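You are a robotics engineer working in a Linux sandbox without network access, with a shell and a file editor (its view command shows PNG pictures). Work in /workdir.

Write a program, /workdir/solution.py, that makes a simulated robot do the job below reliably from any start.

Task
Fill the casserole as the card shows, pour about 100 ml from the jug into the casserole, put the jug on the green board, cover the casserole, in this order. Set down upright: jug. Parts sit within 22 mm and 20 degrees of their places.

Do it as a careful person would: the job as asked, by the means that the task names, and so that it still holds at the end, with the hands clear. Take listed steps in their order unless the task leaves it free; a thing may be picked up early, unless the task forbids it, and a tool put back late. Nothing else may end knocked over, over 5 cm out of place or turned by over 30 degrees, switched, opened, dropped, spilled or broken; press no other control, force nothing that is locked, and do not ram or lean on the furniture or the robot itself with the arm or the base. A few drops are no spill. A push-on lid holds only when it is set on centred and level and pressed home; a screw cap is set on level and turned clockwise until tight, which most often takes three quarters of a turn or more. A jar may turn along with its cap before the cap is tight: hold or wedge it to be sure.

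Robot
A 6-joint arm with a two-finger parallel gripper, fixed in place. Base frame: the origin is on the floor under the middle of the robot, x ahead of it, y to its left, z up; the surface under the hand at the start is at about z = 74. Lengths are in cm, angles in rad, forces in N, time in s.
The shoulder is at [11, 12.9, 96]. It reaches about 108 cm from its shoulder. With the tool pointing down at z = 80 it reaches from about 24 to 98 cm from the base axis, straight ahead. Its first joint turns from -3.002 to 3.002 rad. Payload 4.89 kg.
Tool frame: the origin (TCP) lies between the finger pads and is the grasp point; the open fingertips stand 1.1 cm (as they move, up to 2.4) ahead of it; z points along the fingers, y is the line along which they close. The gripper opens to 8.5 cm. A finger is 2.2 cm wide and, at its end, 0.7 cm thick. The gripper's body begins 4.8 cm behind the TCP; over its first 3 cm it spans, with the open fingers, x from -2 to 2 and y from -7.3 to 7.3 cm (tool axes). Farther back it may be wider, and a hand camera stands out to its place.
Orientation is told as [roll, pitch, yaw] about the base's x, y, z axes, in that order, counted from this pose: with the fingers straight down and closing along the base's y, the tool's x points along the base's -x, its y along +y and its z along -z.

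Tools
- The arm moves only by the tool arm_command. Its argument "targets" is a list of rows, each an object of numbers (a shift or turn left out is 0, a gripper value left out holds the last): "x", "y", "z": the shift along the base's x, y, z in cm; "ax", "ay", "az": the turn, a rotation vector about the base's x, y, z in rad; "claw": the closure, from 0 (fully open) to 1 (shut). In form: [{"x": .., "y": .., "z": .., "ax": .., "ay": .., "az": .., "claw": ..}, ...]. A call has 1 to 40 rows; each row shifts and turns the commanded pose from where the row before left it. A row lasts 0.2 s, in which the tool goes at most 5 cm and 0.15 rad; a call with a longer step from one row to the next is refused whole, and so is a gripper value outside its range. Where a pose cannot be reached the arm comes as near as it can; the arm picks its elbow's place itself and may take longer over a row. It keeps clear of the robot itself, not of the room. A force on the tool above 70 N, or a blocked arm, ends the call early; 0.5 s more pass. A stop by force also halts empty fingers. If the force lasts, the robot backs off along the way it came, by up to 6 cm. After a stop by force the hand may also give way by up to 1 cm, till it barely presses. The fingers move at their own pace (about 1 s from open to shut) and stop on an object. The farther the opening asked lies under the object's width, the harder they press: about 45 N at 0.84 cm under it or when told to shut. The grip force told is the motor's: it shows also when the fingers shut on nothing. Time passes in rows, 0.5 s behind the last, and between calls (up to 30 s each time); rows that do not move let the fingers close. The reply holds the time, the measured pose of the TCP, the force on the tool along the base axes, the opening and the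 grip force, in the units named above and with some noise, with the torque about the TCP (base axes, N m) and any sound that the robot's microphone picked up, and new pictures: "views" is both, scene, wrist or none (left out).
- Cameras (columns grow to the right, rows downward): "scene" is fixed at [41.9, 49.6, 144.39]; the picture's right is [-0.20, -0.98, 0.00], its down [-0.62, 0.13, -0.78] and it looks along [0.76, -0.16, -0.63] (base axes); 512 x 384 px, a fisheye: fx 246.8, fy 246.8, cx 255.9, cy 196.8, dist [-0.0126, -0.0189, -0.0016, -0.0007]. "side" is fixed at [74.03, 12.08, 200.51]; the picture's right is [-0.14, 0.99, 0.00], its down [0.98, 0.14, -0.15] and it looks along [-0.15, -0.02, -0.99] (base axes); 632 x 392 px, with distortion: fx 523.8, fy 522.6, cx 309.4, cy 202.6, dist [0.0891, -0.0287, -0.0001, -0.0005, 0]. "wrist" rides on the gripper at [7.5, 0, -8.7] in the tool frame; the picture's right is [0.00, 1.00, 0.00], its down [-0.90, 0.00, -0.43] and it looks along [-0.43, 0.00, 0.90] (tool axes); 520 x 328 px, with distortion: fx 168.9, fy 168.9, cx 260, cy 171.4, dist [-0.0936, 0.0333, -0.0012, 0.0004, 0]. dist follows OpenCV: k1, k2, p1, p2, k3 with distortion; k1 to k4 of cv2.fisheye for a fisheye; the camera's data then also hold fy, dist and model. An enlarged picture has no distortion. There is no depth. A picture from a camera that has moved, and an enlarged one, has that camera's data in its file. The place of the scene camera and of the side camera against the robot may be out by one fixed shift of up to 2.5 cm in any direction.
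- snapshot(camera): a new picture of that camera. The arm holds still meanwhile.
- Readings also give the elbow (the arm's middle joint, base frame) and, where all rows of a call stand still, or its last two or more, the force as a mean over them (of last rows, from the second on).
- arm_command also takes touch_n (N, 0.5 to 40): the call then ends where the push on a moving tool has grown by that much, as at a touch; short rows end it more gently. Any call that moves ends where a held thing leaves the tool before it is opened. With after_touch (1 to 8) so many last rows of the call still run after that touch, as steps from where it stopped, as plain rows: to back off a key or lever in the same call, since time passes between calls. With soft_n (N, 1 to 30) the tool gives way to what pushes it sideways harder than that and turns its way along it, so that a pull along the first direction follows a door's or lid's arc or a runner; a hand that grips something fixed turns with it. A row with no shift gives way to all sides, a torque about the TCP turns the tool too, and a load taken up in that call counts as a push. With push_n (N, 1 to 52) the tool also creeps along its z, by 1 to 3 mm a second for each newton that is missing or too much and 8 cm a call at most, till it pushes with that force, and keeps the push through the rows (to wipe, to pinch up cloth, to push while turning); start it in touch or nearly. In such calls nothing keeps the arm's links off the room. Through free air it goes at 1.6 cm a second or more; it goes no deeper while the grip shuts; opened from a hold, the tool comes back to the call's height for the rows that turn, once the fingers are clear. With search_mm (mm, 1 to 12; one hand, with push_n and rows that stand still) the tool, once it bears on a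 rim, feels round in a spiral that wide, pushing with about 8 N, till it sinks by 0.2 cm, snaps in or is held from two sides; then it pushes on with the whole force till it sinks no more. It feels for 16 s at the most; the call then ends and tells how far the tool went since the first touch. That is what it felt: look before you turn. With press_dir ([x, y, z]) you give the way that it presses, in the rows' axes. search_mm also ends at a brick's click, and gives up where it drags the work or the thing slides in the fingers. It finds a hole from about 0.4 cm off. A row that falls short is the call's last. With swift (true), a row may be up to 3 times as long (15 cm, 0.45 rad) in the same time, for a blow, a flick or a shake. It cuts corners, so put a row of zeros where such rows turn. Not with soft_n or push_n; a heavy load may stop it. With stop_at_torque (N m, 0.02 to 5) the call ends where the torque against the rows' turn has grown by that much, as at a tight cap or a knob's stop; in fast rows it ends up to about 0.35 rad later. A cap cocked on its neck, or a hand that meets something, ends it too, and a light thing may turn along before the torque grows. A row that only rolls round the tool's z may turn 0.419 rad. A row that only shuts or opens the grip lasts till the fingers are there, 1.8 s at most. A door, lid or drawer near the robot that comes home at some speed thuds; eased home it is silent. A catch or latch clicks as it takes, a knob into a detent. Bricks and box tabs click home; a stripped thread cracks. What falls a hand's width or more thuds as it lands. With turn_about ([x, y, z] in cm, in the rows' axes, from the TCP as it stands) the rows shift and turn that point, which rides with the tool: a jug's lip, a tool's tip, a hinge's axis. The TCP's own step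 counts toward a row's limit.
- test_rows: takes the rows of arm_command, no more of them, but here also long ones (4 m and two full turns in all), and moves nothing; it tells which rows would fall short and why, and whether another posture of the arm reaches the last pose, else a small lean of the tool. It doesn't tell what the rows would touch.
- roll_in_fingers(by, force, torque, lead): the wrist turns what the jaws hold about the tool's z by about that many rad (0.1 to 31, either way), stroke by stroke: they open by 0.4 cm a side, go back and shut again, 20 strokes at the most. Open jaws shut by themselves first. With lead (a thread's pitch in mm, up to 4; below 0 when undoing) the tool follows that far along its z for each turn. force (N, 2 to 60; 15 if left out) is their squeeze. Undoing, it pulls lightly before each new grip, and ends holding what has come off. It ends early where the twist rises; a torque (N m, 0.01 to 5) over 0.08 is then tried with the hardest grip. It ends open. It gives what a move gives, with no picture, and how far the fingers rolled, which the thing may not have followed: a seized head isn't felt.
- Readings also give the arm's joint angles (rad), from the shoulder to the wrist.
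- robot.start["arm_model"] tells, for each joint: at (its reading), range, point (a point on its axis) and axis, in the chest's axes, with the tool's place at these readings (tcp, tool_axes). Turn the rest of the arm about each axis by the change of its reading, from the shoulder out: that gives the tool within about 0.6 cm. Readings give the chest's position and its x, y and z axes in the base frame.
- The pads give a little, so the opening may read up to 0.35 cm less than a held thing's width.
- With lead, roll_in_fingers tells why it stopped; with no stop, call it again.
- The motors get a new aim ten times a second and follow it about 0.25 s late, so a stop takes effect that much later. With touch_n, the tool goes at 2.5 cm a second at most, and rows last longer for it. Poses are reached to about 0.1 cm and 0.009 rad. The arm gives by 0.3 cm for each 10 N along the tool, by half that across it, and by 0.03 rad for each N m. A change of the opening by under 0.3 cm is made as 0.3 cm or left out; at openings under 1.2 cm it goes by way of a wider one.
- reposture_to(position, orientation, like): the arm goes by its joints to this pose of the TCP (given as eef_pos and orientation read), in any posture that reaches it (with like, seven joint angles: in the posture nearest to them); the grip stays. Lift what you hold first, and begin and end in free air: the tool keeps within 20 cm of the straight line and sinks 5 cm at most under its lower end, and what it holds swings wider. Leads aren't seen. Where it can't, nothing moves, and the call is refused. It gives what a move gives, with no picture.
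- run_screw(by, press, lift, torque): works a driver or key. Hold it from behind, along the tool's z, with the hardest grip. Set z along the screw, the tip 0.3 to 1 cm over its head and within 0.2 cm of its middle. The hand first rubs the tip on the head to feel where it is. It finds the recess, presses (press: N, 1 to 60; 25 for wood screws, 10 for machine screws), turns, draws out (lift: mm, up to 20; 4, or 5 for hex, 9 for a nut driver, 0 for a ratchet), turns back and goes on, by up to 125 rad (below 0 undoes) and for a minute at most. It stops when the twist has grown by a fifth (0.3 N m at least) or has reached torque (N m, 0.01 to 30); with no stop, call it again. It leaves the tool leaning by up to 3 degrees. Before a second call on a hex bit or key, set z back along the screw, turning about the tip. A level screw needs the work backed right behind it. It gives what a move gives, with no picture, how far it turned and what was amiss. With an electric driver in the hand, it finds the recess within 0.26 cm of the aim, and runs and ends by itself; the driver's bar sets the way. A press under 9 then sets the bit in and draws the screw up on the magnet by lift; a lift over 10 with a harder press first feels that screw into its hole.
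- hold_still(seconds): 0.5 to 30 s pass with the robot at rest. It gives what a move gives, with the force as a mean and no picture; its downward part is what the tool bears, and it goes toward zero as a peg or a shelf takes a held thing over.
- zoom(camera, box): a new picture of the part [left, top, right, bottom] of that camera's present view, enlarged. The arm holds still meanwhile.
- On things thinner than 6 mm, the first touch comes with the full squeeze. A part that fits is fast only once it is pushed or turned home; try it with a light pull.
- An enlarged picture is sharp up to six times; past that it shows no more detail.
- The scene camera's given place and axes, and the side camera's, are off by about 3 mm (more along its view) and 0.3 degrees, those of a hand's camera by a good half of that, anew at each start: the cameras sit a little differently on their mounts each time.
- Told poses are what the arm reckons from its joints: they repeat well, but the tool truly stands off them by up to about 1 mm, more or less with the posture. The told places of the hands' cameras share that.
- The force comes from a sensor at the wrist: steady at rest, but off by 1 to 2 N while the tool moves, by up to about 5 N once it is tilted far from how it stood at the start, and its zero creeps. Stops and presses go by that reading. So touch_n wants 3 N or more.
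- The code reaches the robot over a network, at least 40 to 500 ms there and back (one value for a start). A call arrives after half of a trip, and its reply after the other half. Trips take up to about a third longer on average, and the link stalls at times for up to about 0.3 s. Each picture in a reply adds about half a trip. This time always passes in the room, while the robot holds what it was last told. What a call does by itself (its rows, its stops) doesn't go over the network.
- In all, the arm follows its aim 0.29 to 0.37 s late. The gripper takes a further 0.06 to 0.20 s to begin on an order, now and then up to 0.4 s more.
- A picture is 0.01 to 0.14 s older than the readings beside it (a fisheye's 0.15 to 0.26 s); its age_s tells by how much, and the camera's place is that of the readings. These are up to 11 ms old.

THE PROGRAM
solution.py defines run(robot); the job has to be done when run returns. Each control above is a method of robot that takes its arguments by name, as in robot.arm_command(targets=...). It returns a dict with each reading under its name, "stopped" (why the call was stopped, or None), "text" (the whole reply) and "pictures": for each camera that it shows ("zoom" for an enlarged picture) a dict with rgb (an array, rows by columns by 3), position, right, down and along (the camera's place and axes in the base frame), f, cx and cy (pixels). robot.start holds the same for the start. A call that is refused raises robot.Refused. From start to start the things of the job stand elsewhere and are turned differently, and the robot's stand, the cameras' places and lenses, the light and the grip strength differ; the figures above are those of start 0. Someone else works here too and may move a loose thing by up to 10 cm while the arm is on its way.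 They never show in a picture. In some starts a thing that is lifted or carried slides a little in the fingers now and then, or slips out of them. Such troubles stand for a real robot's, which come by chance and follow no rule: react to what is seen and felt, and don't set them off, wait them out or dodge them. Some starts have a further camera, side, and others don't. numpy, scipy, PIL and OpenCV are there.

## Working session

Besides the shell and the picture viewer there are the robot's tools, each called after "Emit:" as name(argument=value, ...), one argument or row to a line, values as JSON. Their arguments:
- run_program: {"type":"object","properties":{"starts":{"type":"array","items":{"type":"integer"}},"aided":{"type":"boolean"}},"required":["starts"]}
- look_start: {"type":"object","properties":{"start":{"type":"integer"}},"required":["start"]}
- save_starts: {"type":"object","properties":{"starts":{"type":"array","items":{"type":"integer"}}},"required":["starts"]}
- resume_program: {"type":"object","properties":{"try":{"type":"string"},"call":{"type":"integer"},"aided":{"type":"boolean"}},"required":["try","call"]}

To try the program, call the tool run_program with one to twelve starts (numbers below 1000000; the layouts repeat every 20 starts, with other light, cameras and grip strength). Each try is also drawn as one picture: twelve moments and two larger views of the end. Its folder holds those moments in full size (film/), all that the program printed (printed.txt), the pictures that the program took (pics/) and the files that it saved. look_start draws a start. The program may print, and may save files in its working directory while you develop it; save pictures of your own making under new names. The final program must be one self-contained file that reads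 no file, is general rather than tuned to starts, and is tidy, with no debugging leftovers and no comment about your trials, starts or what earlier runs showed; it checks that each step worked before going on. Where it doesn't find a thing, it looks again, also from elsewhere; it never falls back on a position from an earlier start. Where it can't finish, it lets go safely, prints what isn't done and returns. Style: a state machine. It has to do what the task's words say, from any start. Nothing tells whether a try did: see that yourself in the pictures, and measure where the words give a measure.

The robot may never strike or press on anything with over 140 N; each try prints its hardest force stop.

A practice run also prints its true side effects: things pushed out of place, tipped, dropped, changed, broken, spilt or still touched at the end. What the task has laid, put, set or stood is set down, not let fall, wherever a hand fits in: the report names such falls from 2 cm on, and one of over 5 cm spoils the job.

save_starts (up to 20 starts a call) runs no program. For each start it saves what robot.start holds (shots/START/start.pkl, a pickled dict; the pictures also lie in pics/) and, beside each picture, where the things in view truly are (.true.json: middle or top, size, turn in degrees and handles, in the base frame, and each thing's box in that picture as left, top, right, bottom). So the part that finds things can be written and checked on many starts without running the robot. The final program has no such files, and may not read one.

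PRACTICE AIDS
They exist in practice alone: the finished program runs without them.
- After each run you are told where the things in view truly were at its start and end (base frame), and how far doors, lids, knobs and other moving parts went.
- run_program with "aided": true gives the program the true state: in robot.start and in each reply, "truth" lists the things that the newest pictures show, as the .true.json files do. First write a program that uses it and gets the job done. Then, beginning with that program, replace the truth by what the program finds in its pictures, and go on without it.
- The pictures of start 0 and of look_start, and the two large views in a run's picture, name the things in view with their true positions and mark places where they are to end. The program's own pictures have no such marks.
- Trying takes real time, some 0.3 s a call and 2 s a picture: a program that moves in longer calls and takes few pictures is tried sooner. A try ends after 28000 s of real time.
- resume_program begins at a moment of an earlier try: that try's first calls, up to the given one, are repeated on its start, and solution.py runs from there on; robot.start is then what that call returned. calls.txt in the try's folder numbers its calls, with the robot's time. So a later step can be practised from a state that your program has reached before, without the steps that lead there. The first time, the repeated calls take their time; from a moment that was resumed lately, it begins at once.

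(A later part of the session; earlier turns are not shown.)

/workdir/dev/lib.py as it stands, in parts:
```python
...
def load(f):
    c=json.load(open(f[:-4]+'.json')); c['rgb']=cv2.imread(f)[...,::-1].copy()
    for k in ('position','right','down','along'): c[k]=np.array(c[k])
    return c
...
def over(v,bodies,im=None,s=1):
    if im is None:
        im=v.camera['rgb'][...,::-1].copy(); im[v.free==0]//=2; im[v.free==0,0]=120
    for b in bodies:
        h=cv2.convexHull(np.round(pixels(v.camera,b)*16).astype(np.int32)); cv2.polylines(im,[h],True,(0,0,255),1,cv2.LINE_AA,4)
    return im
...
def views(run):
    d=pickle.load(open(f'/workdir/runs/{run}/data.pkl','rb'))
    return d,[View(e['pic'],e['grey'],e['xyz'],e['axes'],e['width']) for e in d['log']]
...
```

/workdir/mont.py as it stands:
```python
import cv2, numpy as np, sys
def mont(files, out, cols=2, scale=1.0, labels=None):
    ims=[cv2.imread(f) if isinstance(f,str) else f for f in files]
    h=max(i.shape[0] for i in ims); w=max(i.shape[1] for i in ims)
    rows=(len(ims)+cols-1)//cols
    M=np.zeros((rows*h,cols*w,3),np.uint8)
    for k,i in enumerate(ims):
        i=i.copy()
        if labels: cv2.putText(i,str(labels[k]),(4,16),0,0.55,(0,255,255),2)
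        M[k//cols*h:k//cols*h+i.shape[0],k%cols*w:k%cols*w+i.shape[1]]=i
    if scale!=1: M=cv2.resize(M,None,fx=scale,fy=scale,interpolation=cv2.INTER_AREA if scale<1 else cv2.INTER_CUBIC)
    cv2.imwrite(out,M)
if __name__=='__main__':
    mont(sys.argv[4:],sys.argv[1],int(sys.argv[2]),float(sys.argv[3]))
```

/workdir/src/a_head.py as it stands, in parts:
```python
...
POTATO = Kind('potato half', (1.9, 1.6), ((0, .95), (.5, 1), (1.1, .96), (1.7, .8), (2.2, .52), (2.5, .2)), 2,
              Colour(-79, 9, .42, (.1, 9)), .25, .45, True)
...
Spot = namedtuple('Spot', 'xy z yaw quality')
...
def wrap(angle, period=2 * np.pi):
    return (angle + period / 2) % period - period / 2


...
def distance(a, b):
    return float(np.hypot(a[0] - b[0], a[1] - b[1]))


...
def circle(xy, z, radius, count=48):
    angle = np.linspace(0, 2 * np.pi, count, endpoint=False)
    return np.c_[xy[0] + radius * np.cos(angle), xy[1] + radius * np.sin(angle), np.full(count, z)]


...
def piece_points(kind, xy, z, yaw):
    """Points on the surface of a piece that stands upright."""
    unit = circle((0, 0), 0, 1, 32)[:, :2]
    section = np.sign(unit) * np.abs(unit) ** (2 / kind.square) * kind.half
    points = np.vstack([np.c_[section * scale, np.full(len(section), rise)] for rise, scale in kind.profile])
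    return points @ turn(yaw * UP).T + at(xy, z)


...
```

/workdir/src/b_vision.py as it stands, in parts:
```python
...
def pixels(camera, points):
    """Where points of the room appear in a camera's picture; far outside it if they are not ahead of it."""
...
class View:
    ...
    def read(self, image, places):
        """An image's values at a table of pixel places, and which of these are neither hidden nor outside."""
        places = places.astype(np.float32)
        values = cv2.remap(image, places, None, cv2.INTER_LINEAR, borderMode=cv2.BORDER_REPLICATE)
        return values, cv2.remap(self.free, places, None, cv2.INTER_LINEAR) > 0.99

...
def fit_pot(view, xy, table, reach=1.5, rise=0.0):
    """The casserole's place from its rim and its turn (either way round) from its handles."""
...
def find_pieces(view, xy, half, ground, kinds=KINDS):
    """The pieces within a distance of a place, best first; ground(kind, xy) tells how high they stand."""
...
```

```bash
cd /workdir && cat > dev/t11.py <<'E'
exec(open('dev/lib.py').read())
ims=[];labs=[]
for run,idx in (('009_start0',[9,15,19]),('009_start2',None),('009_start1',None)):
    d,vs=views(run)
    if idx is None: idx=[i for i,e in enumerate(d['log']) if e['by']=='casserole_in_place'][2:][:3]
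    pot=Spot(*d['room']['pot'])
    for i in idx:
        v=vs[i]; f=fit_pot(v,pot.xy,pot.z,2.5)
        im=over(v,[circle(pot.xy,pot.z+8.5,12.45),circle(pot.xy,pot.z+8.5,13)])
        ims.append(im); labs.append('%s %d q%.2f'%(run,i,f.quality)); print(run,i,f, d['log'][i]['xyz'])
mont(ims,'v/a.png',3,1,labels=labs)
E
python dev/t11.py
```

```text
009_start0 9 Spot(xy=array([69.12, 12.49]), z=np.float64(74.02760659072862), yaw=None, quality=1.0) [72.44 12.14 87.98]
009_start0 15 Spot(xy=array([69.03, 12.46]), z=np.float64(74.02760659072862), yaw=np.float64(1.5184364492350666), quality=0.0) [76.91 16.36 88.05]
009_start0 19 Spot(xy=array([69.03, 12.46]), z=np.float64(74.02760659072862), yaw=np.float64(1.5184364492350666), quality=0.0) [76.77 16.47 88.04]
009_start2 12 Spot(xy=array([ 65.96, -44.93]), z=np.float64(74.0659162870245), yaw=None, quality=0.9826086956521739) [ 63.49 -42.82  88.11]
009_start2 15 Spot(xy=array([ 65.87, -45.18]), z=np.float64(74.0659162870245), yaw=np.float64(0.7941248096574199), quality=0.0) [ 74.22 -47.29  88.11]
009_start2 19 Spot(xy=array([ 65.87, -45.18]), z=np.float64(74.0659162870245), yaw=np.float64(0.7941248096574199), quality=0.0) [ 74.22 -47.35  88.02]
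009_start1 12 Spot(xy=array([62.34, 13.97]), z=np.float64(74.09591628702451), yaw=None, quality=0.9823008849557522) [58.88 13.08 88.1 ]
009_start1 15 Spot(xy=array([62.18, 13.78]), z=np.float64(74.09591628702451), yaw=np.float64(1.736602605734358), quality=0.8666666666666667) [68.89 19.16 88.07]
009_start1 18 Spot(xy=array([62.15, 13.69]), z=np.float64(74.09591628702451), yaw=np.float64(1.736602605734358), quality=0.8958333333333334) [65.14 21.99 88.1 ]
```

View /workdir/v/a.png

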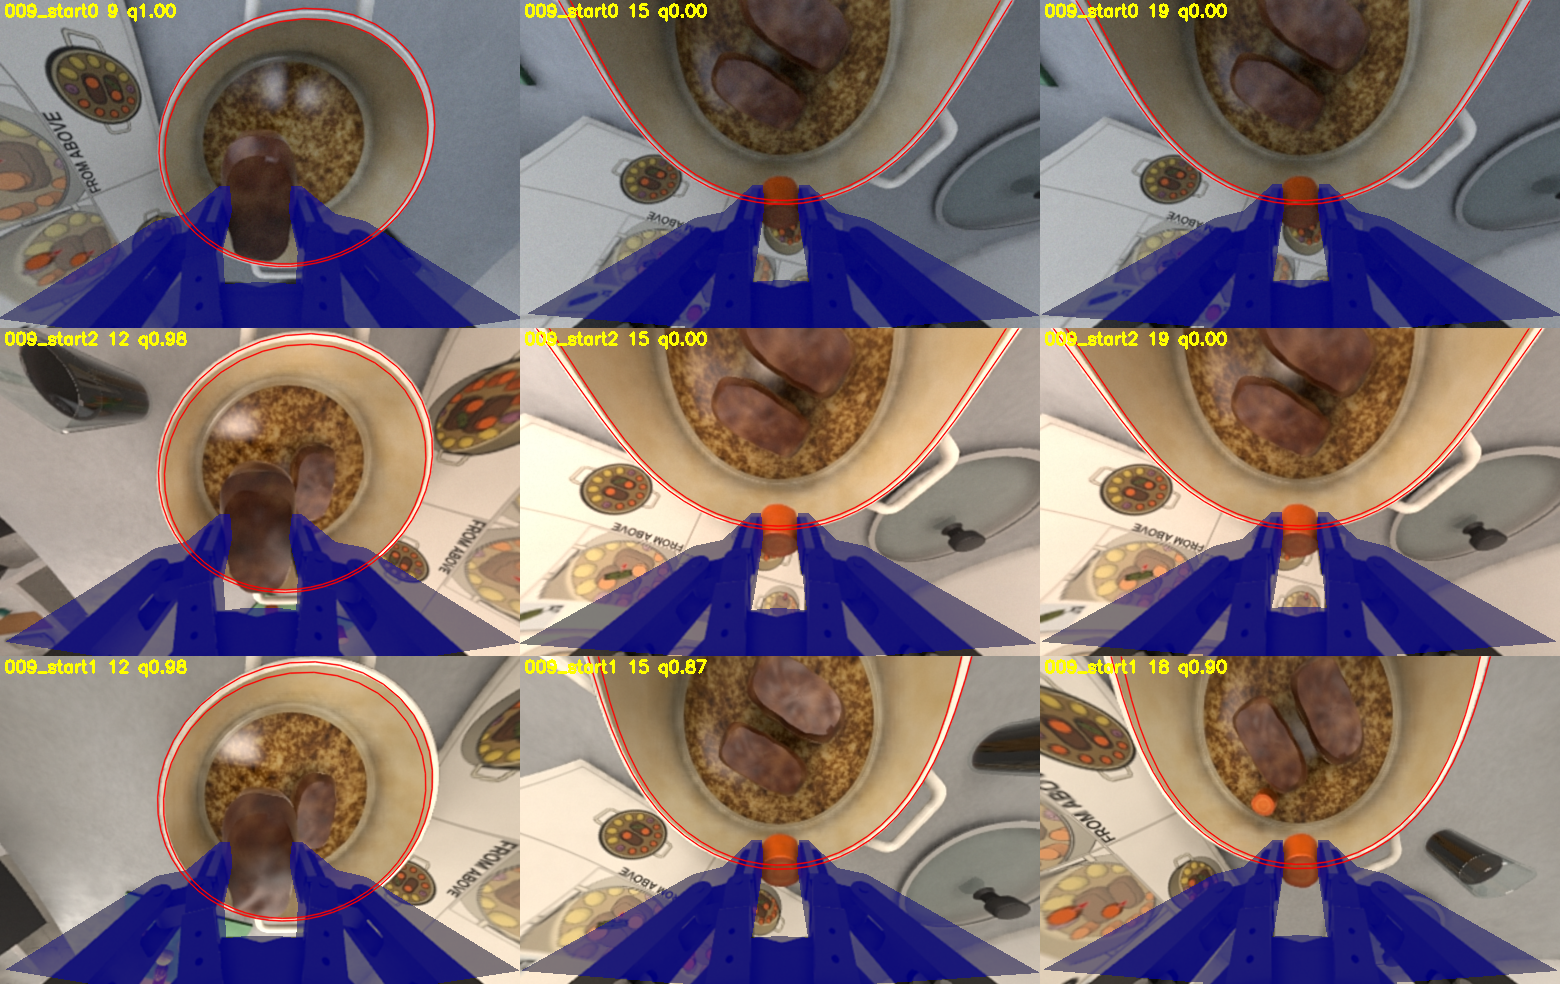

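```bash
cd /workdir && cut -c1-170 runs/009_start3/log.txt | awk '$1>28 && $1<142' | grep -v 'STATE decide\|STATE choose'
```

```text
  29.5   # [ 40.9  -22.38  82.37] y-97 p0 r0 w6.84/6.80 0.1N [0.1 0.  0.5] 
  32.0   # [ 40.95 -22.42  78.25] y-97 p-0 r-0 w6.84/6.80 0.1N [ 0.   0.3 -0.1] 
  34.1   # [ 40.93 -22.43  78.27] y-97 p-0 r-0 w4.80/4.40 12.0N [0.  0.  2.5] 
  35.8   # [ 41.   -22.35  87.97] y-97 p-0 r0 w4.76/4.40 11.3N [ 0.3  0.3 -1.8] 
  35.8 STATE place_piece
  39.4   # [71.74 18.23 88.03] y-92 p-0 r0 w4.76/4.40 11.3N [-0.3  0.1 -1.7] 
  39.4    pic 9 casserole_in_place
  39.4      track_pot -> [68.5  18.57] z74.05 y-91 q1.00
  41.0   # [71.71 18.14 80.1 ] y-92 p-0 r0 w4.76/4.40 11.6N [ 0.2  0.3 -1.8] 
  43.3   # [71.71 18.15 78.68] y-91 p-0 r-0 w4.76/4.40 11.9N [ 0.3  0.3 -1.2] stopped in row 8: the force on the tool changed by as much as was asked; the commanded pose 
  44.8   # [71.71 18.15 78.69] y-91 p-0 r-0 w5.64/5.60 0.1N [0.6 0.5 0.5] 
  46.3   # [71.66 18.13 87.95] y-92 p-0 r0 w5.64/5.60 0.1N [ 0.2  1.  -0.3] 
  46.3 STATE check_piece
  46.3    pic 10 check_piece
  46.3      find_pieces -> [beef joint[71.95 17.98] z74.58 y87 q0.74]
  46.3 STATE take_piece
  52.4   # [43.35 -9.68 88.02] y78 p0 r0 w6.84/6.80 0.1N [0.2 0.2 0.2] 
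  52.4    pic 11 take_piece
  52.4      find_pieces -> [beef joint[43.42 -9.49] z74.85 y78 q0.92]
  54.3   # [43.45 -9.48 82.35] y78 p0 r0 w6.84/6.80 0.1N [0.2 0.2 0.3] 
  56.8   # [43.43 -9.48 78.17] y77 p-0 r-0 w6.84/6.80 0.1N [-0.1  0.1  0. ] 
  58.9   # [43.44 -9.48 78.21] y77 p-0 r-0 w4.76/4.40 11.3N [ 0.  -0.1  0.5] 
  60.7   # [43.38 -9.44 88.05] y77 p-0 r0 w4.76/4.40 11.0N [-0.1  0.3 -1.5] 
  60.7 STATE place_piece
  63.4   # [65.17 18.3  88.02] y88 p0 r0 w4.76/4.40 11.3N [ 0.   0.  -1.8] 
  63.4    pic 12 casserole_in_place
  63.4      track_pot -> [68.72 17.82] z74.05 y-91 q0.96
  65.1   # [65.04 18.35 80.02] y89 p0 r-0 w4.76/4.40 12.1N [ 0.4  0.1 -1. ] 
  67.8   # [65.09 18.32 77.99] y89 p-0 r0 w4.76/4.40 11.9N [ 0.2  0.4 -1.7] stopped in row 11: the force on the tool changed by as much as was asked; the commanded pose n
  69.1   # [65.1  18.32 78.01] y89 p-0 r0 w5.64/5.60 0.1N [0.1 0.2 0. ] 
  70.7   # [64.96 18.38 88.02] y89 p0 r-0 w5.64/5.60 0.0N [-0.3  0.3  0.3] 
  70.7 STATE check_piece
  70.7    pic 13 check_piece
  70.7      find_pieces -> [beef joint[65.35 18.27] z74.58 y87 q0.81]
  70.7 STATE take_piece
  75.8   # [ 66.79 -30.54  87.98] y-26 p-0 r0 w4.76/4.74 0.0N [0.1 0.8 0.1] 
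  75.8    pic 14 take_piece
  75.8      find_pieces -> [carrot chunk[ 66.69 -30.4 ] z74.85 y0 q0.96]
  77.9   # [ 66.66 -30.42  80.94] y-27 p0 r0 w4.72/4.74 0.1N [-0.2  0.5  0.6] 
  79.5   # [ 66.69 -30.48  79.71] y-27 p0 r0 w4.76/4.74 0.1N [0.4 0.2 1.4] stopped in row 5: the force on the tool changed by as much as was asked; the commanded pose now
  79.5 DISTURBED the fingers met something over the carrot chunk
  79.5 STATE recover
  80.8   # [ 66.69 -30.48  79.71] y-27 p0 r0 w5.56/5.56 0.0N [0.6 0.2 0.7] 
  82.5   # [ 66.72 -30.38  88.01] y-27 p0 r0 w5.56/5.56 0.1N [ 0.6  0.6 -0.2] 
  82.5 STATE search_piece
  85.0   # [ 52.54 -17.07 106.84] y-20 p-3 r-0 w8.52/8.52 0.1N [ 0.   0.  -0.2] 
  85.0    pic 15 survey_board
  85.0      find_board -> [ 55.37 -18.08] z74.85 y169 q0.93
  85.0      find_pieces -> [potato half[ 56.69 -15.4 ] z74.85 y18 q0.98, potato half[ 55.49 -21.76] z74.85 y76 q0.97, potato half[ 54.29 -28.2 ] z74.85 y171 q0.97, potato
  85.0 STATE take_piece
  90.1   # [ 70.34 -11.47  88.08] y-10 p-0 r0 w4.72/4.74 0.0N [-0.2  0.7 -0.1] 
  90.1    pic 16 take_piece
  90.1      find_pieces -> [carrot chunk[ 70.22 -11.53] z74.85 y0 q0.96]
  92.1   # [ 70.22 -11.57  80.94] y-10 p-0 r0 w4.72/4.74 0.0N [-0.5  0.4  0.6] 
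  94.2   # [ 70.24 -11.5   77.7 ] y-10 p0 r-0 w4.72/4.74 0.1N [-0.1  0.3  0.9] 
  96.6   # [ 70.24 -11.5   77.7 ] y-10 p0 r-0 w2.88/2.52 10.6N [-0.4  0.4  0.2] 
  98.3   # [ 70.26 -11.53  88.06] y-10 p-0 r0 w2.88/2.52 9.6N [ 0.1  0.8 -0.3] 
  98.3 STATE place_piece
 101.1   # [76.12 22.5  88.02] y28 p0 r-0 w2.88/2.52 9.6N [0.2 0.4 0.5] 
 101.1    pic 17 casserole_in_place
 101.1      track_pot -> [68.47 18.45] z74.05 y-91 q0.76
 103.3   # [76.23 22.43 79.62] y28 p-0 r-0 w2.88/2.52 9.4N [ 0.3 -0.2  0. ] 
 106.0   # [76.26 22.55 77.45] y28 p0 r-0 w2.88/2.52 9.7N [ 0.7 -0.1  0.5] stopped in row 11: the force on the tool changed by as much as was asked; the commanded pose no
 107.5   # [76.25 22.57 77.45] y29 p-0 r0 w3.60/3.58 0.0N [0.  0.  0.3] 
 109.3   # [76.24 22.48 88.06] y29 p-0 r0 w3.60/3.58 0.1N [-0.3  0.7 -0.3] 
 109.3 STATE check_piece
 109.3    pic 18 check_piece
 109.3      find_pieces -> [carrot chunk[76.35 22.43] z74.58 y0 q0.48]
 109.3 STATE take_piece
 113.7   # [ 66.08 -27.56  88.02] y35 p-0 r0 w4.68/4.74 0.0N [0.7 0.9 0. ] 
 113.7    pic 19 take_piece
 113.7      find_pieces -> [carrot chunk[ 67.88 -23.99] z74.85 y0 q0.79, carrot chunk[ 66.1  -27.42] z74.85 y0 q0.78]
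 117.1   # [ 67.95 -23.96  80.97] y-21 p-0 r0 w4.68/4.74 0.0N [0.2 0.5 0.7] 
 118.7   # [ 67.95 -24.03  79.72] y-21 p-0 r-0 w4.72/4.74 0.0N [0.9 0.6 1.2] stopped in row 5: the force on the tool changed by as much as was asked; the commanded pose n
 118.7 DISTURBED the fingers met something over the carrot chunk
 118.7 STATE recover
 120.0   # [ 67.95 -24.04  79.72] y-21 p-0 r-0 w5.52/5.52 0.1N [0.3 0.5 0.5] 
 121.7   # [ 67.91 -23.99  88.05] y-21 p-0 r-0 w5.52/5.52 0.0N [ 0.9  0.3 -0.3] 
 121.7 STATE search_piece
 124.0   # [ 52.6  -17.12 106.8 ] y-20 p-3 r0 w8.52/8.52 0.0N [ 0.4  0.4 -0.1] 
 124.0    pic 20 survey_board
 124.0      find_board -> [ 55.38 -18.08] z74.85 y169 q0.93
 124.0      find_pieces -> [potato half[ 56.7 -15.4] z74.85 y17 q0.98, potato half[ 55.5 -21.8] z74.85 y75 q0.97, potato half[ 54.3 -28.2] z74.85 y171 q0.96, potato half[
 124.0 STATE take_piece
 128.8   # [ 69.11 -17.86  88.  ] y-15 p-0 r-0 w4.72/4.74 0.0N [0.1 0.9 0.5] 
 128.8    pic 21 take_piece
 128.8      find_pieces -> [carrot chunk[ 69.09 -17.79] z74.85 y0 q0.93]
 131.0   # [ 69.15 -17.76  81.02] y-16 p-0 r-0 w4.72/4.74 0.0N [0.5 0.6 0.2] 
 133.1   # [ 68.99 -17.76  77.64] y-16 p-0 r0 w4.72/4.74 0.1N [0.4 0.3 0.3] 
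 135.2   # [ 69.01 -17.78  77.65] y-16 p-0 r0 w2.88/2.52 9.3N [0.3 0.8 0. ] 
 136.6   # [ 69.08 -17.72  87.74] y-16 p0 r-0 w2.56/2.52 0.1N [-0.3  0.4 -0.3] stopped in row 4: the held thing left the tool; the commanded pose is now the measured one
 136.6 DISTURBED the arm did not get there (stopped in row 4: the held thing left the tool; the commanded pose is now the measured one)
 136.6 STATE recover
 137.9   # [ 69.09 -17.72  87.74] y-16 p0 r0 w3.36/3.36 0.1N [-0.3  0.2 -0.2] 
 139.0   # [ 69.09 -17.72  88.05] y-16 p0 r0 w3.36/3.36 0.0N [ 0.2  0.5 -0.2] 
 139.0 STATE search_piece
 141.3   # [ 52.52 -17.02 106.85] y-20 p-3 r0 w8.48/8.52 0.0N [ 0.1  0.5 -0.5] 
 141.3    pic 22 survey_board
 141.3      find_board -> [ 55.38 -18.09] z74.85 y169 q0.93
 141.3      find_pieces -> [potato half[ 55.5  -21.77] z74.85 y79 q0.97, potato half[ 56.7  -15.41] z74.85 y17 q0.97, potato half[ 54.26 -28.17] z74.85 y-4 q0.97, potato 
 141.3 STATE take_piece
```

```bash
cd /workdir && cat > dev/tr.py <<'E'
# prints changes of the true places between pictures
import sys,pickle,numpy as np
exec(open('/workdir/dev/lib.py').read())
d=pickle.load(open(f'/workdir/runs/{sys.argv[1]}/data.pkl','rb'))['log']
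if len(sys.argv)>2: print(d[int(sys.argv[2])]['truth'])
E
python dev/tr.py 009_start3 14 | cut -c1-900; cut -c1-150 runs/009_start3/log.txt | awk '$1>141' | grep -v 'STATE decide\|STATE choose\|  # .*[0-9]\] $\|pic \|track_pot\|find_board\|STATE check' | cut -c1-150
```

```text
[{'name': 'casserole', 'centre': [68.6, 18.2, 78.3], 'size': [34.4, 26.0, 8.5], 'yaw': -92.0, 'tilt': 0, 'foot_top_z': [74.0, 82.5]}, {'name': 'seared beef joint', 'centre': [71.8, 18.1, 76.4], 'size': [10.0, 5.0, 3.8], 'yaw': 88.0, 'tilt': 0, 'foot_top_z': [74.5, 78.3]}, {'name': 'seared beef joint', 'centre': [65.1, 18.2, 76.4], 'size': [10.0, 5.0, 3.8], 'yaw': 88.0, 'tilt': 0, 'foot_top_z': [74.5, 78.3]}, {'name': 'carrot chunk', 'centre': [66.6, -30.3, 76.2], 'size': [3.0, 2.9, 2.8], 'yaw': 136.0, 'tilt': 0, 'foot_top_z': [74.8, 77.6]}, {'name': 'carrot chunk', 'centre': [67.8, -24.1, 76.2], 'size': [3.0, 2.9, 2.8], 'yaw': 83.0, 'tilt': 0, 'foot_top_z': [74.8, 77.6]}, {'name': 'carrot chunk', 'centre': [68.9, -17.8, 76.2], 'size': [3.0, 2.9, 2.8], 'yaw': -137.0, 'tilt': 0, 'foot_top_z': [74.8, 77.6]}, {'name': 'carrot chunk', 'centre': [70.1, -11.5, 76.2], 'size': [3.0, 2.9, 2.8], 'y
 141.3      find_pieces -> [potato half[ 55.5  -21.77] z74.85 y79 q0.97, potato half[ 56.7  -15.41] z74.85 y17 q0.97, potato half[ 54.26 -28.17] z74.8
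 141.3 STATE take_piece
 147.1      find_pieces -> [carrot chunk[ 66.07 -27.44] z74.85 y0 q0.80, carrot chunk[ 67.89 -23.96] z74.85 y0 q0.79]
 149.2   # [ 66.08 -27.44  81.02] y35 p-0 r-0 w4.80/4.74 0.0N [0.  0.6 0. ] 
 154.7 STATE place_piece
 162.9   # [73.06 25.82 77.36] y58 p-0 r-0 w2.92/2.52 8.5N [0.  0.7 1. ] stopped in row 11: the force on the tool changed by as much as was asked; the
 165.9      find_pieces -> [carrot chunk[73.02 25.73] z74.58 y0 q0.59]
 165.9 STATE take_piece
 169.9      find_pieces -> [carrot chunk[ 67.86 -24.09] z74.85 y0 q0.92]
 176.4   # [ 67.84 -24.11  77.71] y9 p0 r-0 w2.92/2.52 9.5N [-0.2  0.2  0. ] 
 178.1 STATE place_piece
 186.1   # [68.63 27.17 77.47] y89 p-0 r0 w2.92/2.52 9.7N [0.5 0.1 0.9] stopped in row 11: the force on the tool changed by as much as was asked; the 
 189.1      find_pieces -> [carrot chunk[68.65 27.12] z74.58 y0 q0.56]
 189.1 STATE take_piece
 193.8      find_pieces -> [carrot chunk[ 60.5  -29.21] z74.85 y0 q0.93]
 201.9 STATE place_piece
 210.2   # [64.13 26.05 77.36] y-62 p0 r0 w2.88/2.52 7.5N [-0.2  0.3  0.5] stopped in row 11: the force on the tool changed by as much as was asked; t
 213.2      find_pieces -> [carrot chunk[64.21 26.  ] z74.58 y0 q0.88]
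 213.2 STATE search_piece
 216.7   # [ 52.58 -17.16 106.72] y-20 p-3 r0 w8.52/8.52 0.0N [0.4 0.6 0. ] 
 216.7      find_pieces -> [potato half[57.9  -9.02] z74.85 y118 q0.98, potato half[ 56.7  -15.38] z74.85 y19 q0.97, potato half[ 64.18 -10.18] z74.85
 221.9      find_pieces -> [beef joint[71.99 17.9 ] z74.58 y86 q0.68]
 221.9      find_pieces -> [beef joint[65.03 18.07] z74.58 y85 q0.80]
 221.9      find_pieces -> [carrot chunk[76.63 22.47] z74.58 y0 q0.61]
 221.9      find_pieces -> [carrot chunk[73.22 25.85] z74.58 y0 q0.55]
 221.9      find_pieces -> [carrot chunk[68.61 27.36] z74.58 y0 q0.58]
 221.9      find_pieces -> [carrot chunk[64.01 26.4 ] z74.58 y0 q0.61]
 221.9      find_pieces -> [carrot round[73.32 26.01] z74.58 y0 q0.72, carrot round[63.92 26.41] z74.58 y0 q0.69, carrot round[68.72 27.41] z74.58 y0 
 225.7      find_pieces -> [carrot chunk[ 70.23 -14.56] z74.85 y0 q0.75, carrot chunk[ 47.43 -26.56] z74.85 y0 q0.56, carrot chunk[64.23 26.84] z74.58
 225.7 STATE take_piece
 229.4      find_pieces -> [carrot round[ 70.88 -14.22] z74.85 y0 q0.64]
 229.4 DISTURBED the carrot chunk is no longer where it was
 229.4 STATE recover
 230.9   # [ 70.24 -14.56  88.06] y17 p-0 r-0 w5.52/5.52 0.0N [0.2 0.6 0. ] 
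 232.1 STATE search_piece
 234.4      find_pieces -> [potato half[ 56.72 -15.4 ] z74.85 y19 q0.98, potato half[ 64.2  -10.16] z74.85 y9 q0.97, potato half[ 54.28 -28.16] z74.85
 239.7      find_pieces -> [beef joint[71.95 18.66] z74.58 y90 q0.68]
 239.7      find_pieces -> [beef joint[64.99 18.07] z74.58 y84 q0.83]
 239.7      find_pieces -> [carrot chunk[76.55 22.39] z74.58 y0 q0.65]
 239.7      find_pieces -> [carrot chunk[73.22 25.85] z74.58 y0 q0.58]
 239.7      find_pieces -> [carrot chunk[68.65 27.32] z74.58 y0 q0.59]
 239.7      find_pieces -> [carrot chunk[64.01 26.44] z74.58 y0 q0.64]
 239.7      find_pieces -> [carrot round[73.32 26.01] z74.58 y0 q0.72, carrot round[63.92 26.41] z74.58 y0 q0.71, carrot round[68.72 27.41] z74.58 y0 
 243.5      find_pieces -> [carrot chunk[ 70.21 -14.55] z74.85 y0 q0.74, carrot chunk[ 47.41 -26.75] z74.85 y0 q0.54, carrot chunk[64.21 26.85] z74.58
 243.5 STATE take_piece
 247.1      find_pieces -> [carrot round[ 70.92 -14.2 ] z74.85 y0 q0.64]
 247.1 DISTURBED the carrot chunk is no longer where it was
 247.1 STATE recover
 249.7 STATE search_piece
 252.0      find_pieces -> [potato half[57.89 -9.02] z74.85 y118 q0.98, potato half[ 56.69 -15.42] z74.85 y17 q0.98, potato half[ 55.49 -21.78] z74.85
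 257.2   # [73.3  19.76 95.23] y16 p-9 r0 w8.52/8.52 0.1N [0.  0.1 0. ] 
 257.2      find_pieces -> [beef joint[71.98 17.9 ] z74.58 y86 q0.67]
 257.2      find_pieces -> [beef joint[65.03 18.07] z74.58 y85 q0.82]
 257.2      find_pieces -> [carrot chunk[76.55 22.47] z74.58 y0 q0.63]
 257.2      find_pieces -> [carrot chunk[73.22 25.85] z74.58 y0 q0.56]
 257.2      find_pieces -> [carrot chunk[68.73 27.36] z74.58 y0 q0.58]
 257.2      find_pieces -> [carrot chunk[63.93 26.48] z74.58 y0 q0.60]
 257.2      find_pieces -> [carrot round[73.32 26.01] z74.58 y0 q0.74, carrot round[63.92 26.41] z74.58 y0 q0.68, carrot round[76.52 22.41] z74.58 y0 
 260.9      find_pieces -> [carrot chunk[ 70.23 -14.65] z74.85 y0 q0.69, carrot chunk[ 47.43 -26.65] z74.85 y0 q0.56, carrot chunk[64.23 26.95] z74.58
 260.9 STATE take_piece
 264.6      find_pieces -> [carrot chunk[ 70.23 -14.14] z74.85 y0 q0.64]
 274.1   # [ 70.18 -14.11  88.07] y-13 p-0 r-0 w2.80/2.52 7.3N [ 0.2  0.5 -1. ] 
 274.1 STATE place_piece
 281.5   # [60.78 22.9  77.41] y-32 p0 r0 w2.80/2.52 7.6N [0.  0.4 1.2] stopped in row 11: the force on the tool changed by as much as was asked; the 
 284.5      find_pieces -> [carrot chunk[60.99 22.73] z74.58 y0 q0.58]
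 284.5 STATE take_piece
 287.6      find_pieces -> [potato half[ 64.18 -10.21] z74.85 y-6 q0.82]
 295.6 STATE place_piece
 302.7   # [75.92 13.57 76.89] y-31 p-0 r0 w3.08/2.75 19.8N [0.3 0.7 0.8] stopped in row 12: the force on the tool changed by as much as was asked; th
 305.8      find_pieces -> [potato half[75.88 13.61] z74.58 y-10 q0.85]
 308.5      find_pieces -> [beef joint[72.15 17.9 ] z74.58 y90 q0.67]
 308.5      find_pieces -> [beef joint[64.95 18.15] z74.58 y87 q0.80]
 308.5      find_pieces -> [carrot chunk[76.63 22.47] z74.58 y0 q0.57]
 308.5      find_pieces -> [carrot chunk[73.22 25.85] z74.58 y0 q0.54]
 308.5      find_pieces -> [carrot chunk[68.69 27.32] z74.58 y0 q0.53]
 308.5      find_pieces -> [carrot chunk[64.01 26.52] z74.58 y0 q0.61]
 308.5      find_pieces -> [carrot chunk[60.54 22.83] z74.58 y0 q0.52]
 308.5      find_pieces -> [potato half[76.04 13.41] z74.58 y-8 q0.85]
 311.6      find_pieces -> [potato half[76.16 13.49] z74.58 y12 q0.85]
 315.1      find_pieces -> [potato half[76.36 13.41] z74.58 y39 q0.79]
 315.1      find_pieces -> [carrot round[60.72 23.13] z74.58 y0 q0.81, potato half[76.32 13.41] z74.58 y39 q0.79, carrot round[64.2  26.41] z74.58 y0 
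 315.1 STATE take_piece
 319.3      find_pieces -> [potato half[ 54.45 -27.98] z74.85 y161 q0.84]
 326.7 STATE place_piece
 333.0   # [76.03 13.54 79.28] y-32 p-0 r0 w3.08/2.75 6.9N [0.3 0.4 0. ] stopped in row 4: the force on the tool changed by as much as was asked; the 
 335.8      find_pieces -> [potato half[75.78 13.46] z74.58 y96 q0.50]
 338.6      find_pieces -> [beef joint[71.99 18.7 ] z74.58 y91 q0.69]
 338.6      find_pieces -> [beef joint[64.95 18.63] z74.58 y87 q0.77]
 338.6      find_pieces -> [carrot chunk[76.47 22.39] z74.58 y0 q0.66]
 338.6      find_pieces -> [carrot chunk[73.22 25.85] z74.58 y0 q0.60]
 338.6      find_pieces -> [carrot chunk[68.73 27.24] z74.58 y0 q0.55]
 338.6      find_pieces -> [carrot chunk[64.01 26.36] z74.58 y0 q0.67]
 338.6      find_pieces -> [carrot chunk[60.62 22.83] z74.58 y0 q0.51]
 338.6      find_pieces -> [potato half[77.16 13.01] z74.58 y105 q0.52]
 341.7      find_pieces -> [potato half[77.44 13.69] z74.58 y118 q0.54]
 345.1      find_pieces -> [potato half[77.72 12.66] z74.58 y51 q0.56]
 345.1      find_pieces -> [carrot round[60.72 23.21] z74.58 y0 q0.80, carrot round[64.2  26.49] z74.58 y0 q0.78, carrot round[76.92 22.41] z74.58 y0 
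 345.1 STATE take_piece
 349.2      find_pieces -> [potato half[76.8  14.78] z74.58 y118 q0.43]
 355.6   # [76.76 14.85 80.4 ] y-61 p-0 r0 w4.08/4.10 0.1N [-0.8  1.4  3. ] stopped in row 1: the force on the tool changed by as much as was asked; t
 355.6 DISTURBED the fingers met something over the potato half
 355.6 STATE recover
 358.6 STATE search_piece
 361.7      find_pieces -> [potato half[ 56.72 -15.39] z74.85 y19 q0.98, potato half[57.92 -8.99] z74.85 y118 q0.98, potato half[ 55.48 -21.75] z74.85
 361.7 STATE take_piece
 365.8      find_pieces -> [potato half[ 56.75 -15.33] z74.85 y11 q0.91]
 373.5 STATE place_piece
 379.0   # [76.02 13.56 79.49] y-32 p0 r0 w3.12/2.75 7.4N [0.  0.1 0.2] stopped in row 2: the force on the tool changed by as much as was asked; the c
 381.8   # [75.92 13.59 88.08] y-31 p-0 r0 w3.84/3.82 0.1N [0.3 0.7 0. ] 
 381.8      find_pieces -> [potato half[76.01 13.6 ] z74.58 y85 q0.48]
 384.6      find_pieces -> [beef joint[71.99 18.78] z74.58 y90 q0.69]
 384.6      find_pieces -> [beef joint[65.07 18.15] z74.58 y90 q0.81]
 384.6      find_pieces -> [carrot chunk[76.59 22.51] z74.58 y0 q0.60]
 384.6      find_pieces -> [carrot chunk[73.14 25.93] z74.58 y0 q0.56]
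 384.6      find_pieces -> [carrot chunk[68.81 27.36] z74.58 y0 q0.58]
 384.6      find_pieces -> [carrot chunk[64.13 26.48] z74.58 y0 q0.65]
 384.6      find_pieces -> [carrot chunk[60.9  23.15] z74.58 y0 q0.48]
 384.6      find_pieces -> [potato half[76.16 13.41] z74.58 y96 q0.54]
 388.0      find_pieces -> [potato half[77.56 13.56] z74.58 y107 q0.54]
 391.4      find_pieces -> [potato half[77.72 12.53] z74.58 y36 q0.54]
 391.4      find_pieces -> [carrot round[60.72 23.13] z74.58 y0 q0.80, carrot round[64.2  26.41] z74.58 y0 q0.76, carrot round[73.64 26.01] z74.58 y0 
 391.4 STATE take_piece
 395.7      find_pieces -> []
 395.7 DISTURBED the potato half is no longer where it was
 395.7 STATE recover
 398.4 STATE search_piece
 401.6      find_pieces -> [potato half[57.92 -9.02] z74.85 y113 q0.97, potato half[ 55.52 -21.78] z74.85 y76 q0.96, carrot round[51.2 -7.7] z74.85 y0
 401.6 STATE take_piece
 405.8      find_pieces -> [potato half[57.87 -9.16] z74.85 y-50 q0.88]
 413.9 STATE place_piece
 421.0   # [76.01 13.62 78.32] y-31 p-0 r-0 w3.04/2.75 6.8N [ 0.3  0.9 -0.3] stopped in row 8: the force on the tool changed by as much as was asked; 
 423.9      find_pieces -> [potato half[75.88 13.61] z74.58 y80 q0.48]
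 426.7   # [73.27 19.74 95.15] y16 p-9 r0 w8.48/8.52 0.1N [0.5 0.  0. ] 
 426.7      find_pieces -> [beef joint[71.99 18.7 ] z74.58 y90 q0.69]
 426.7      find_pieces -> [beef joint[65.07 18.15] z74.58 y90 q0.80]
 426.7      find_pieces -> [carrot chunk[76.75 22.59] z74.58 y0 q0.66]
 426.7      find_pieces -> [carrot chunk[73.22 25.85] z74.58 y0 q0.54]
 426.7      find_pieces -> [carrot chunk[68.81 27.36] z74.58 y0 q0.56]
 426.7      find_pieces -> [carrot chunk[64.05 26.44] z74.58 y0 q0.63]
 426.7      find_pieces -> [carrot chunk[60.7  22.79] z74.58 y0 q0.51]
 426.7      find_pieces -> [potato half[76.04 13.41] z74.58 y95 q0.48]
 430.0      find_pieces -> [potato half[76.16 13.76] z74.58 y60 q0.46]
 433.6      find_pieces -> [potato half[76.68 13.21] z74.58 y60 q0.47]
 433.6      find_pieces -> [carrot round[60.76 23.09] z74.58 y0 q0.79, carrot round[64.32 26.41] z74.58 y0 q0.75, carrot round[73.64 25.93] z74.58 y0 
 433.6 STATE take_piece
 438.4      find_pieces -> [potato half[ 55.37 -21.78] z74.85 y82 q0.98]
 440.5   # [ 55.38 -21.77  80.4 ] y-98 p0 r0 w5.00/5.00 0.1N [-0.4  0.5  1. ] 
 446.3 STATE place_piece
 449.4   # [75.96 13.7  88.09] y-32 p1 r-0 w3.12/2.75 9.8N [-0.3  0.3  0. ] 
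 449.4 STATE find_casserole
 452.0      spot_pot -> [[68.16 18.12]]
 452.0      fit_pot -> [68.63 18.28] z74.40 y89 q1.00
 454.9   # [ 68.17  17.97 105.21] y16 p-0 r0 w3.12/2.75 9.4N [0.5 0.6 1. ] 
 454.9      fit_pot -> [68.53 18.18] z74.05 y89 q0.94
 454.9 STATE place_piece
 461.1   # [76.28 13.59 79.77] y-31 p0 r0 w3.12/2.75 9.4N [0.4 0.9 2.3] stopped in row 2: the force on the tool changed by as much as was asked; the c
 463.9      find_pieces -> [potato half[75.96 13.6 ] z74.58 y103 q0.47, potato half[78.48 13.08] z74.58 y126 q0.43]
 466.9      find_pieces -> [beef joint[72.   18.72] z74.58 y89 q0.69]
 466.9      find_pieces -> [beef joint[65.04 18.08] z74.58 y90 q0.77]
 466.9      find_pieces -> [carrot chunk[76.52 22.5 ] z74.58 y0 q0.70]
 466.9      find_pieces -> [carrot chunk[73.24 25.89] z74.58 y0 q0.58]
 466.9      find_pieces -> [carrot chunk[68.69 27.28] z74.58 y0 q0.58]
 466.9      find_pieces -> [carrot chunk[64.02 26.37] z74.58 y0 q0.64]
 466.9      find_pieces -> [carrot chunk[60.91 23.13] z74.58 y0 q0.49]
 466.9      find_pieces -> [potato half[76.16 13.6 ] z74.58 y32 q0.51]
 470.2      find_pieces -> [potato half[76.28 13.82] z74.58 y53 q0.49]
 473.8      find_pieces -> [potato half[76.67 13.31] z74.58 y80 q0.47]
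 473.8      find_pieces -> [carrot round[64.28 26.41] z74.58 y0 q0.78, carrot round[60.68 23.13] z74.58 y0 q0.77, carrot round[69.08 27.41] z74.58 y0 
 473.8 STATE take_piece
 477.7      find_pieces -> [potato half[78.64 17.92] z74.58 y13 q0.52]
 481.4   # [78.64 18.01 80.35] y13 p0 r-1 w4.04/4.10 0.1N [-1.7  2.1  1.6] stopped in row 2: the force on the tool changed by as much as was asked; th
 481.4 DISTURBED the fingers met something over the potato half
 481.4 STATE recover
 484.7 STATE search_piece
 488.0      find_pieces -> [carrot round[51.26 -7.74] z74.85 y0 q0.95, shallot[ 62.86 -16.58] z74.85 y0 q0.91, shallot[ 61.58 -22.86] z74.85 y0 q0.89,
 488.0 STATE take_piece
 493.4      find_pieces -> [potato half[74.72 14.17] z74.58 y103 q0.51]
 500.6   # [74.88 14.25 80.48] y-77 p0 r0 w4.20/4.10 0.8N [-0.8  1.4  4.7] stopped in row 2: the force on the tool changed by as much as was asked; th
 500.6 DISTURBED the fingers met something over the potato half
 500.6 STATE recover
 503.9 STATE search_piece
 507.0      find_pieces -> [carrot round[51.26 -7.81] z74.85 y0 q0.95, shallot[ 62.78 -16.69] z74.85 y0 q0.91, carrot round[ 47.58 -26.89] z74.85 y0 q
 511.9      find_pieces -> [beef joint[71.35 18.72] z74.58 y79 q0.77]
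 511.9      find_pieces -> [beef joint[65.04 18.64] z74.58 y90 q0.74]
 511.9      find_pieces -> [carrot chunk[76.68 22.5 ] z74.58 y0 q0.70]
 511.9      find_pieces -> [carrot chunk[73.2  25.89] z74.58 y0 q0.55]
 511.9      find_pieces -> [carrot chunk[68.81 27.36] z74.58 y0 q0.56]
 511.9      find_pieces -> [carrot chunk[64.1  26.45] z74.58 y0 q0.62]
 511.9      find_pieces -> [carrot chunk[60.91 23.13] z74.58 y0 q0.48]
 511.9      find_pieces -> [carrot round[64.   26.45] z74.58 y0 q0.75, carrot round[73.36 26.05] z74.58 y0 q0.74, potato half[78.81 17.41] z74.58 y185
 511.9 STATE take_piece
 515.8      find_pieces -> [potato half[75.1  14.12] z74.58 y126 q0.61]
 520.7   # [75.18 14.08 79.22] y-54 p-0 r0 w4.16/4.10 0.0N [0.1 0.7 2. ] stopped in row 4: the force on the tool changed by as much as was asked; the 
 520.7 DISTURBED the fingers met something over the potato half
 520.7 STATE recover
 523.7 STATE search_piece
 526.8      find_pieces -> [carrot round[51.2  -7.66] z74.85 y0 q0.94, shallot[ 62.8  -16.66] z74.85 y0 q0.90, shallot[ 61.6  -22.86] z74.85 y0 q0.90,
 526.8 STATE take_piece
 526.8 GIVEUP could not take the potato half for place 8
```

```bash
cd /workdir && cat > dev/t12.py <<'E'
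exec(open('dev/lib.py').read())
ims=[];labs=[]
for run,pick in (('009_start3',[0,3,4]),('009_start1',[0,1,2])):
    d,vs=views(run)
    idx=[i for i,e in enumerate(d['log']) if e['by']=='look_into_casserole']
    print(idx)
    for k in pick:
        if k<len(idx): i=idx[k]; ims.append(vs[i].camera['rgb'][...,::-1]); labs.append('%s %d'%(run,i))
d,vs=views('009_start3')
for i in (22,): ims.append(vs[i].camera['rgb'][...,::-1]); labs.append('%d'%i); print([t for t in d['log'][i]['truth'] if t['tilt']])
mont(ims,'v/a.png',3,1,labels=labs)
E
python dev/t12.py
```

```text
[33, 37, 41, 49, 50, 51, 55, 56, 57, 63, 64, 65, 71, 72, 73, 81, 82, 83, 88]
[59]
[{'name': 'carrot chunk', 'centre': [70.3, -14.3, 76.2], 'size': [3.0, 2.9, 2.8], 'yaw': 159.0, 'tilt': 92, 'foot_top_z': [74.1, 78.3]}]
```

View /workdir/v/a.png

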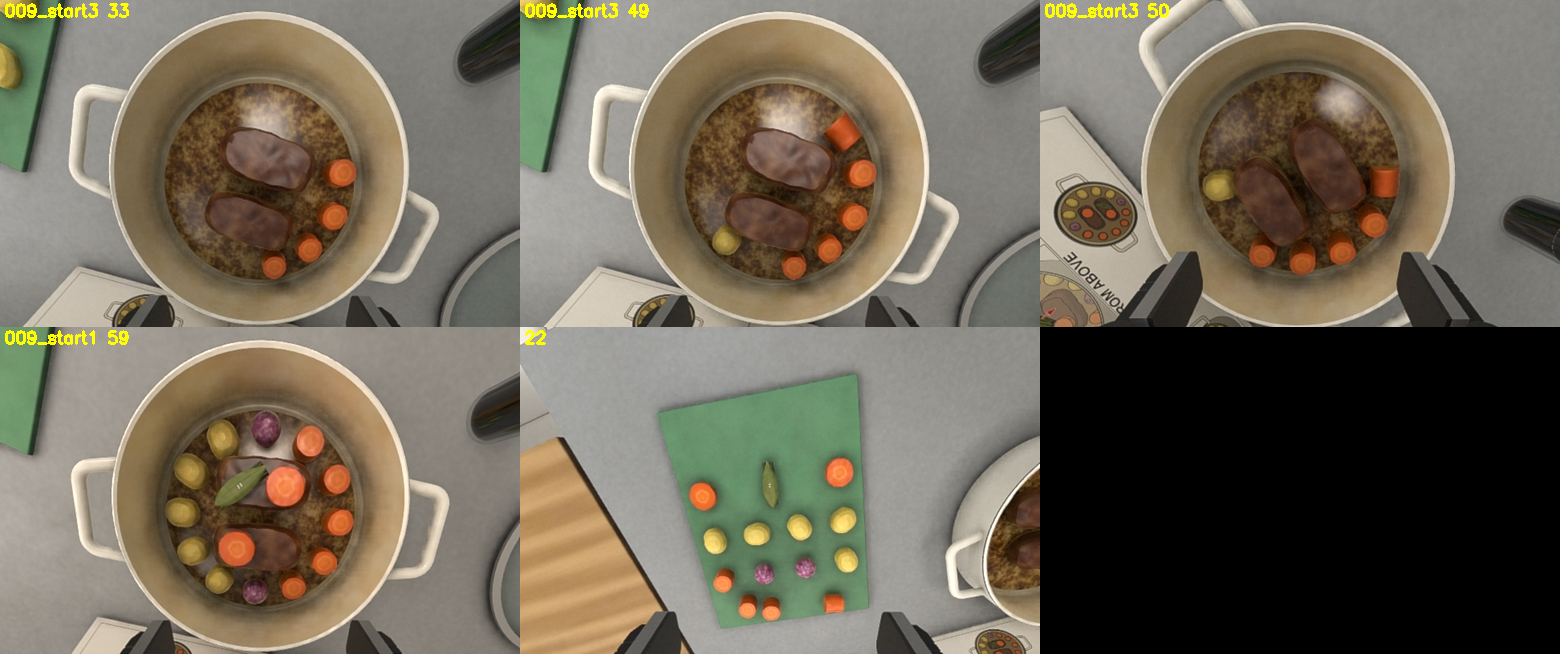

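```bash
cd /workdir && cat > dev/t13.py <<'E'
exec(open('dev/lib.py').read())
ims=[];labs=[]
for run in ('009_start1','009_start3','009_start0','009_start2'):
    d,vs=views(run)
    for by in ('survey_board','take_piece'):
        errs=[]
        for i,e in enumerate(d['log']):
            if e['by']!=by or not e['truth']: continue
            if by=='survey_board' and errs: break
            for t in e['truth']:
                if t['name']=='potato half' and t['centre'][2]>75.9 and t['tilt']<3 and (by=='survey_board' or distance(t['centre'],e['xyz'])<2):
                    s=find_pieces(vs[i],np.array(t['centre'][:2]),2,lambda k,xy:74.8,[POTATO])
                    if s:
                        errs.append(round(np.degrees(wrap(s[0].yaw-np.radians(t['yaw']),np.pi))))
                        if len(ims)<24:
                            v=vs[i]; c=pixels(v.camera,np.array(t['centre'])); r=np.ptp(pixels(v.camera,circle(t['centre'],76,2.6)),axis=0).max()/2
                            k=110/r; M=np.array([[k,0,110-k*c[0]],[0,k,110-k*c[1]]])
                            im=cv2.warpAffine(v.camera['rgb'][...,::-1],M,(220,220),flags=cv2.INTER_CUBIC)
                            h=cv2.convexHull(np.round((pixels(v.camera,piece_points(POTATO,s[0].xy,74.8,np.radians(t['yaw'])))@M[:,:2].T+M[:,2])*16).astype(np.int32)); cv2.polylines(im,[h],True,(0,0,255),1,cv2.LINE_AA,4)
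                            ims.append(im); labs.append('%s %d'%(by[:4],errs[-1]))
        print(run,by,errs)
print([t for t in d['log'][7]['truth'] if t['name']!='casserole'][:15:2])
mont(ims,'v/a.png',6,1,labels=labs)
E
python dev/t13.py
```

```text
009_start1 survey_board [0, -3, -1, 2, 1]
009_start1 take_piece [0, 9, 2, 2, 6]
009_start3 survey_board [0, -5, 2, 3, 3]
009_start3 take_piece [-10, 18, 17, -16, 7]
009_start0 survey_board [2, 9, -5, -1, -13]
009_start0 take_piece []
009_start2 survey_board [-3, -1, 5, 5, 1]
009_start2 take_piece []
[{'name': 'seared beef joint', 'centre': [23.8, -88.5, 76.7], 'size': [10.0, 5.0, 3.8], 'yaw': 110.0, 'tilt': 0, 'foot_top_z': [74.8, 78.6]}, {'name': 'carrot chunk', 'centre': [50.3, -83.9, 76.2], 'size': [3.0, 2.9, 2.8], 'yaw': 163.0, 'tilt': 0, 'foot_top_z': [74.8, 77.6]}, {'name': 'carrot chunk', 'centre': [46.7, -71.6, 76.2], 'size': [3.0, 2.9, 2.8], 'yaw': -110.0, 'tilt': 0, 'foot_top_z': [74.8, 77.6]}, {'name': 'carrot chunk', 'centre': [44.3, -85.7, 76.2], 'size': [3.0, 2.9, 2.8], 'yaw': 152.0, 'tilt': 0, 'foot_top_z': [74.8, 77.6]}, {'name': 'potato half', 'centre': [36.4, -81.3, 76.0], 'size': [3.8, 3.2, 2.5], 'yaw': -72.0, 'tilt': 0, 'foot_top_z': [74.8, 77.3]}, {'name': 'potato half', 'centre': [32.8, -69.0, 76.0], 'size': [3.8, 3.2, 2.5], 'yaw': 142.0, 'tilt': 0, 'foot_top_z': [74.8, 77.3]}, {'name': 'peeled shallot', 'centre': [42.4, -79.5, 76.4], 'size': [3.1, 3.1, 3.3], 'yaw': 113.0, 'tilt': 0, 'foot_top_z': [74.8, 78.1]}, {'name': 'carrot round', 'centre': [31.8, -89.3, 75.4], 'size': [3.7, 3.6, 1.2], 'yaw': -140.0, 'tilt': 0, 'foot_top_z': [74.8, 76.0]}]
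```

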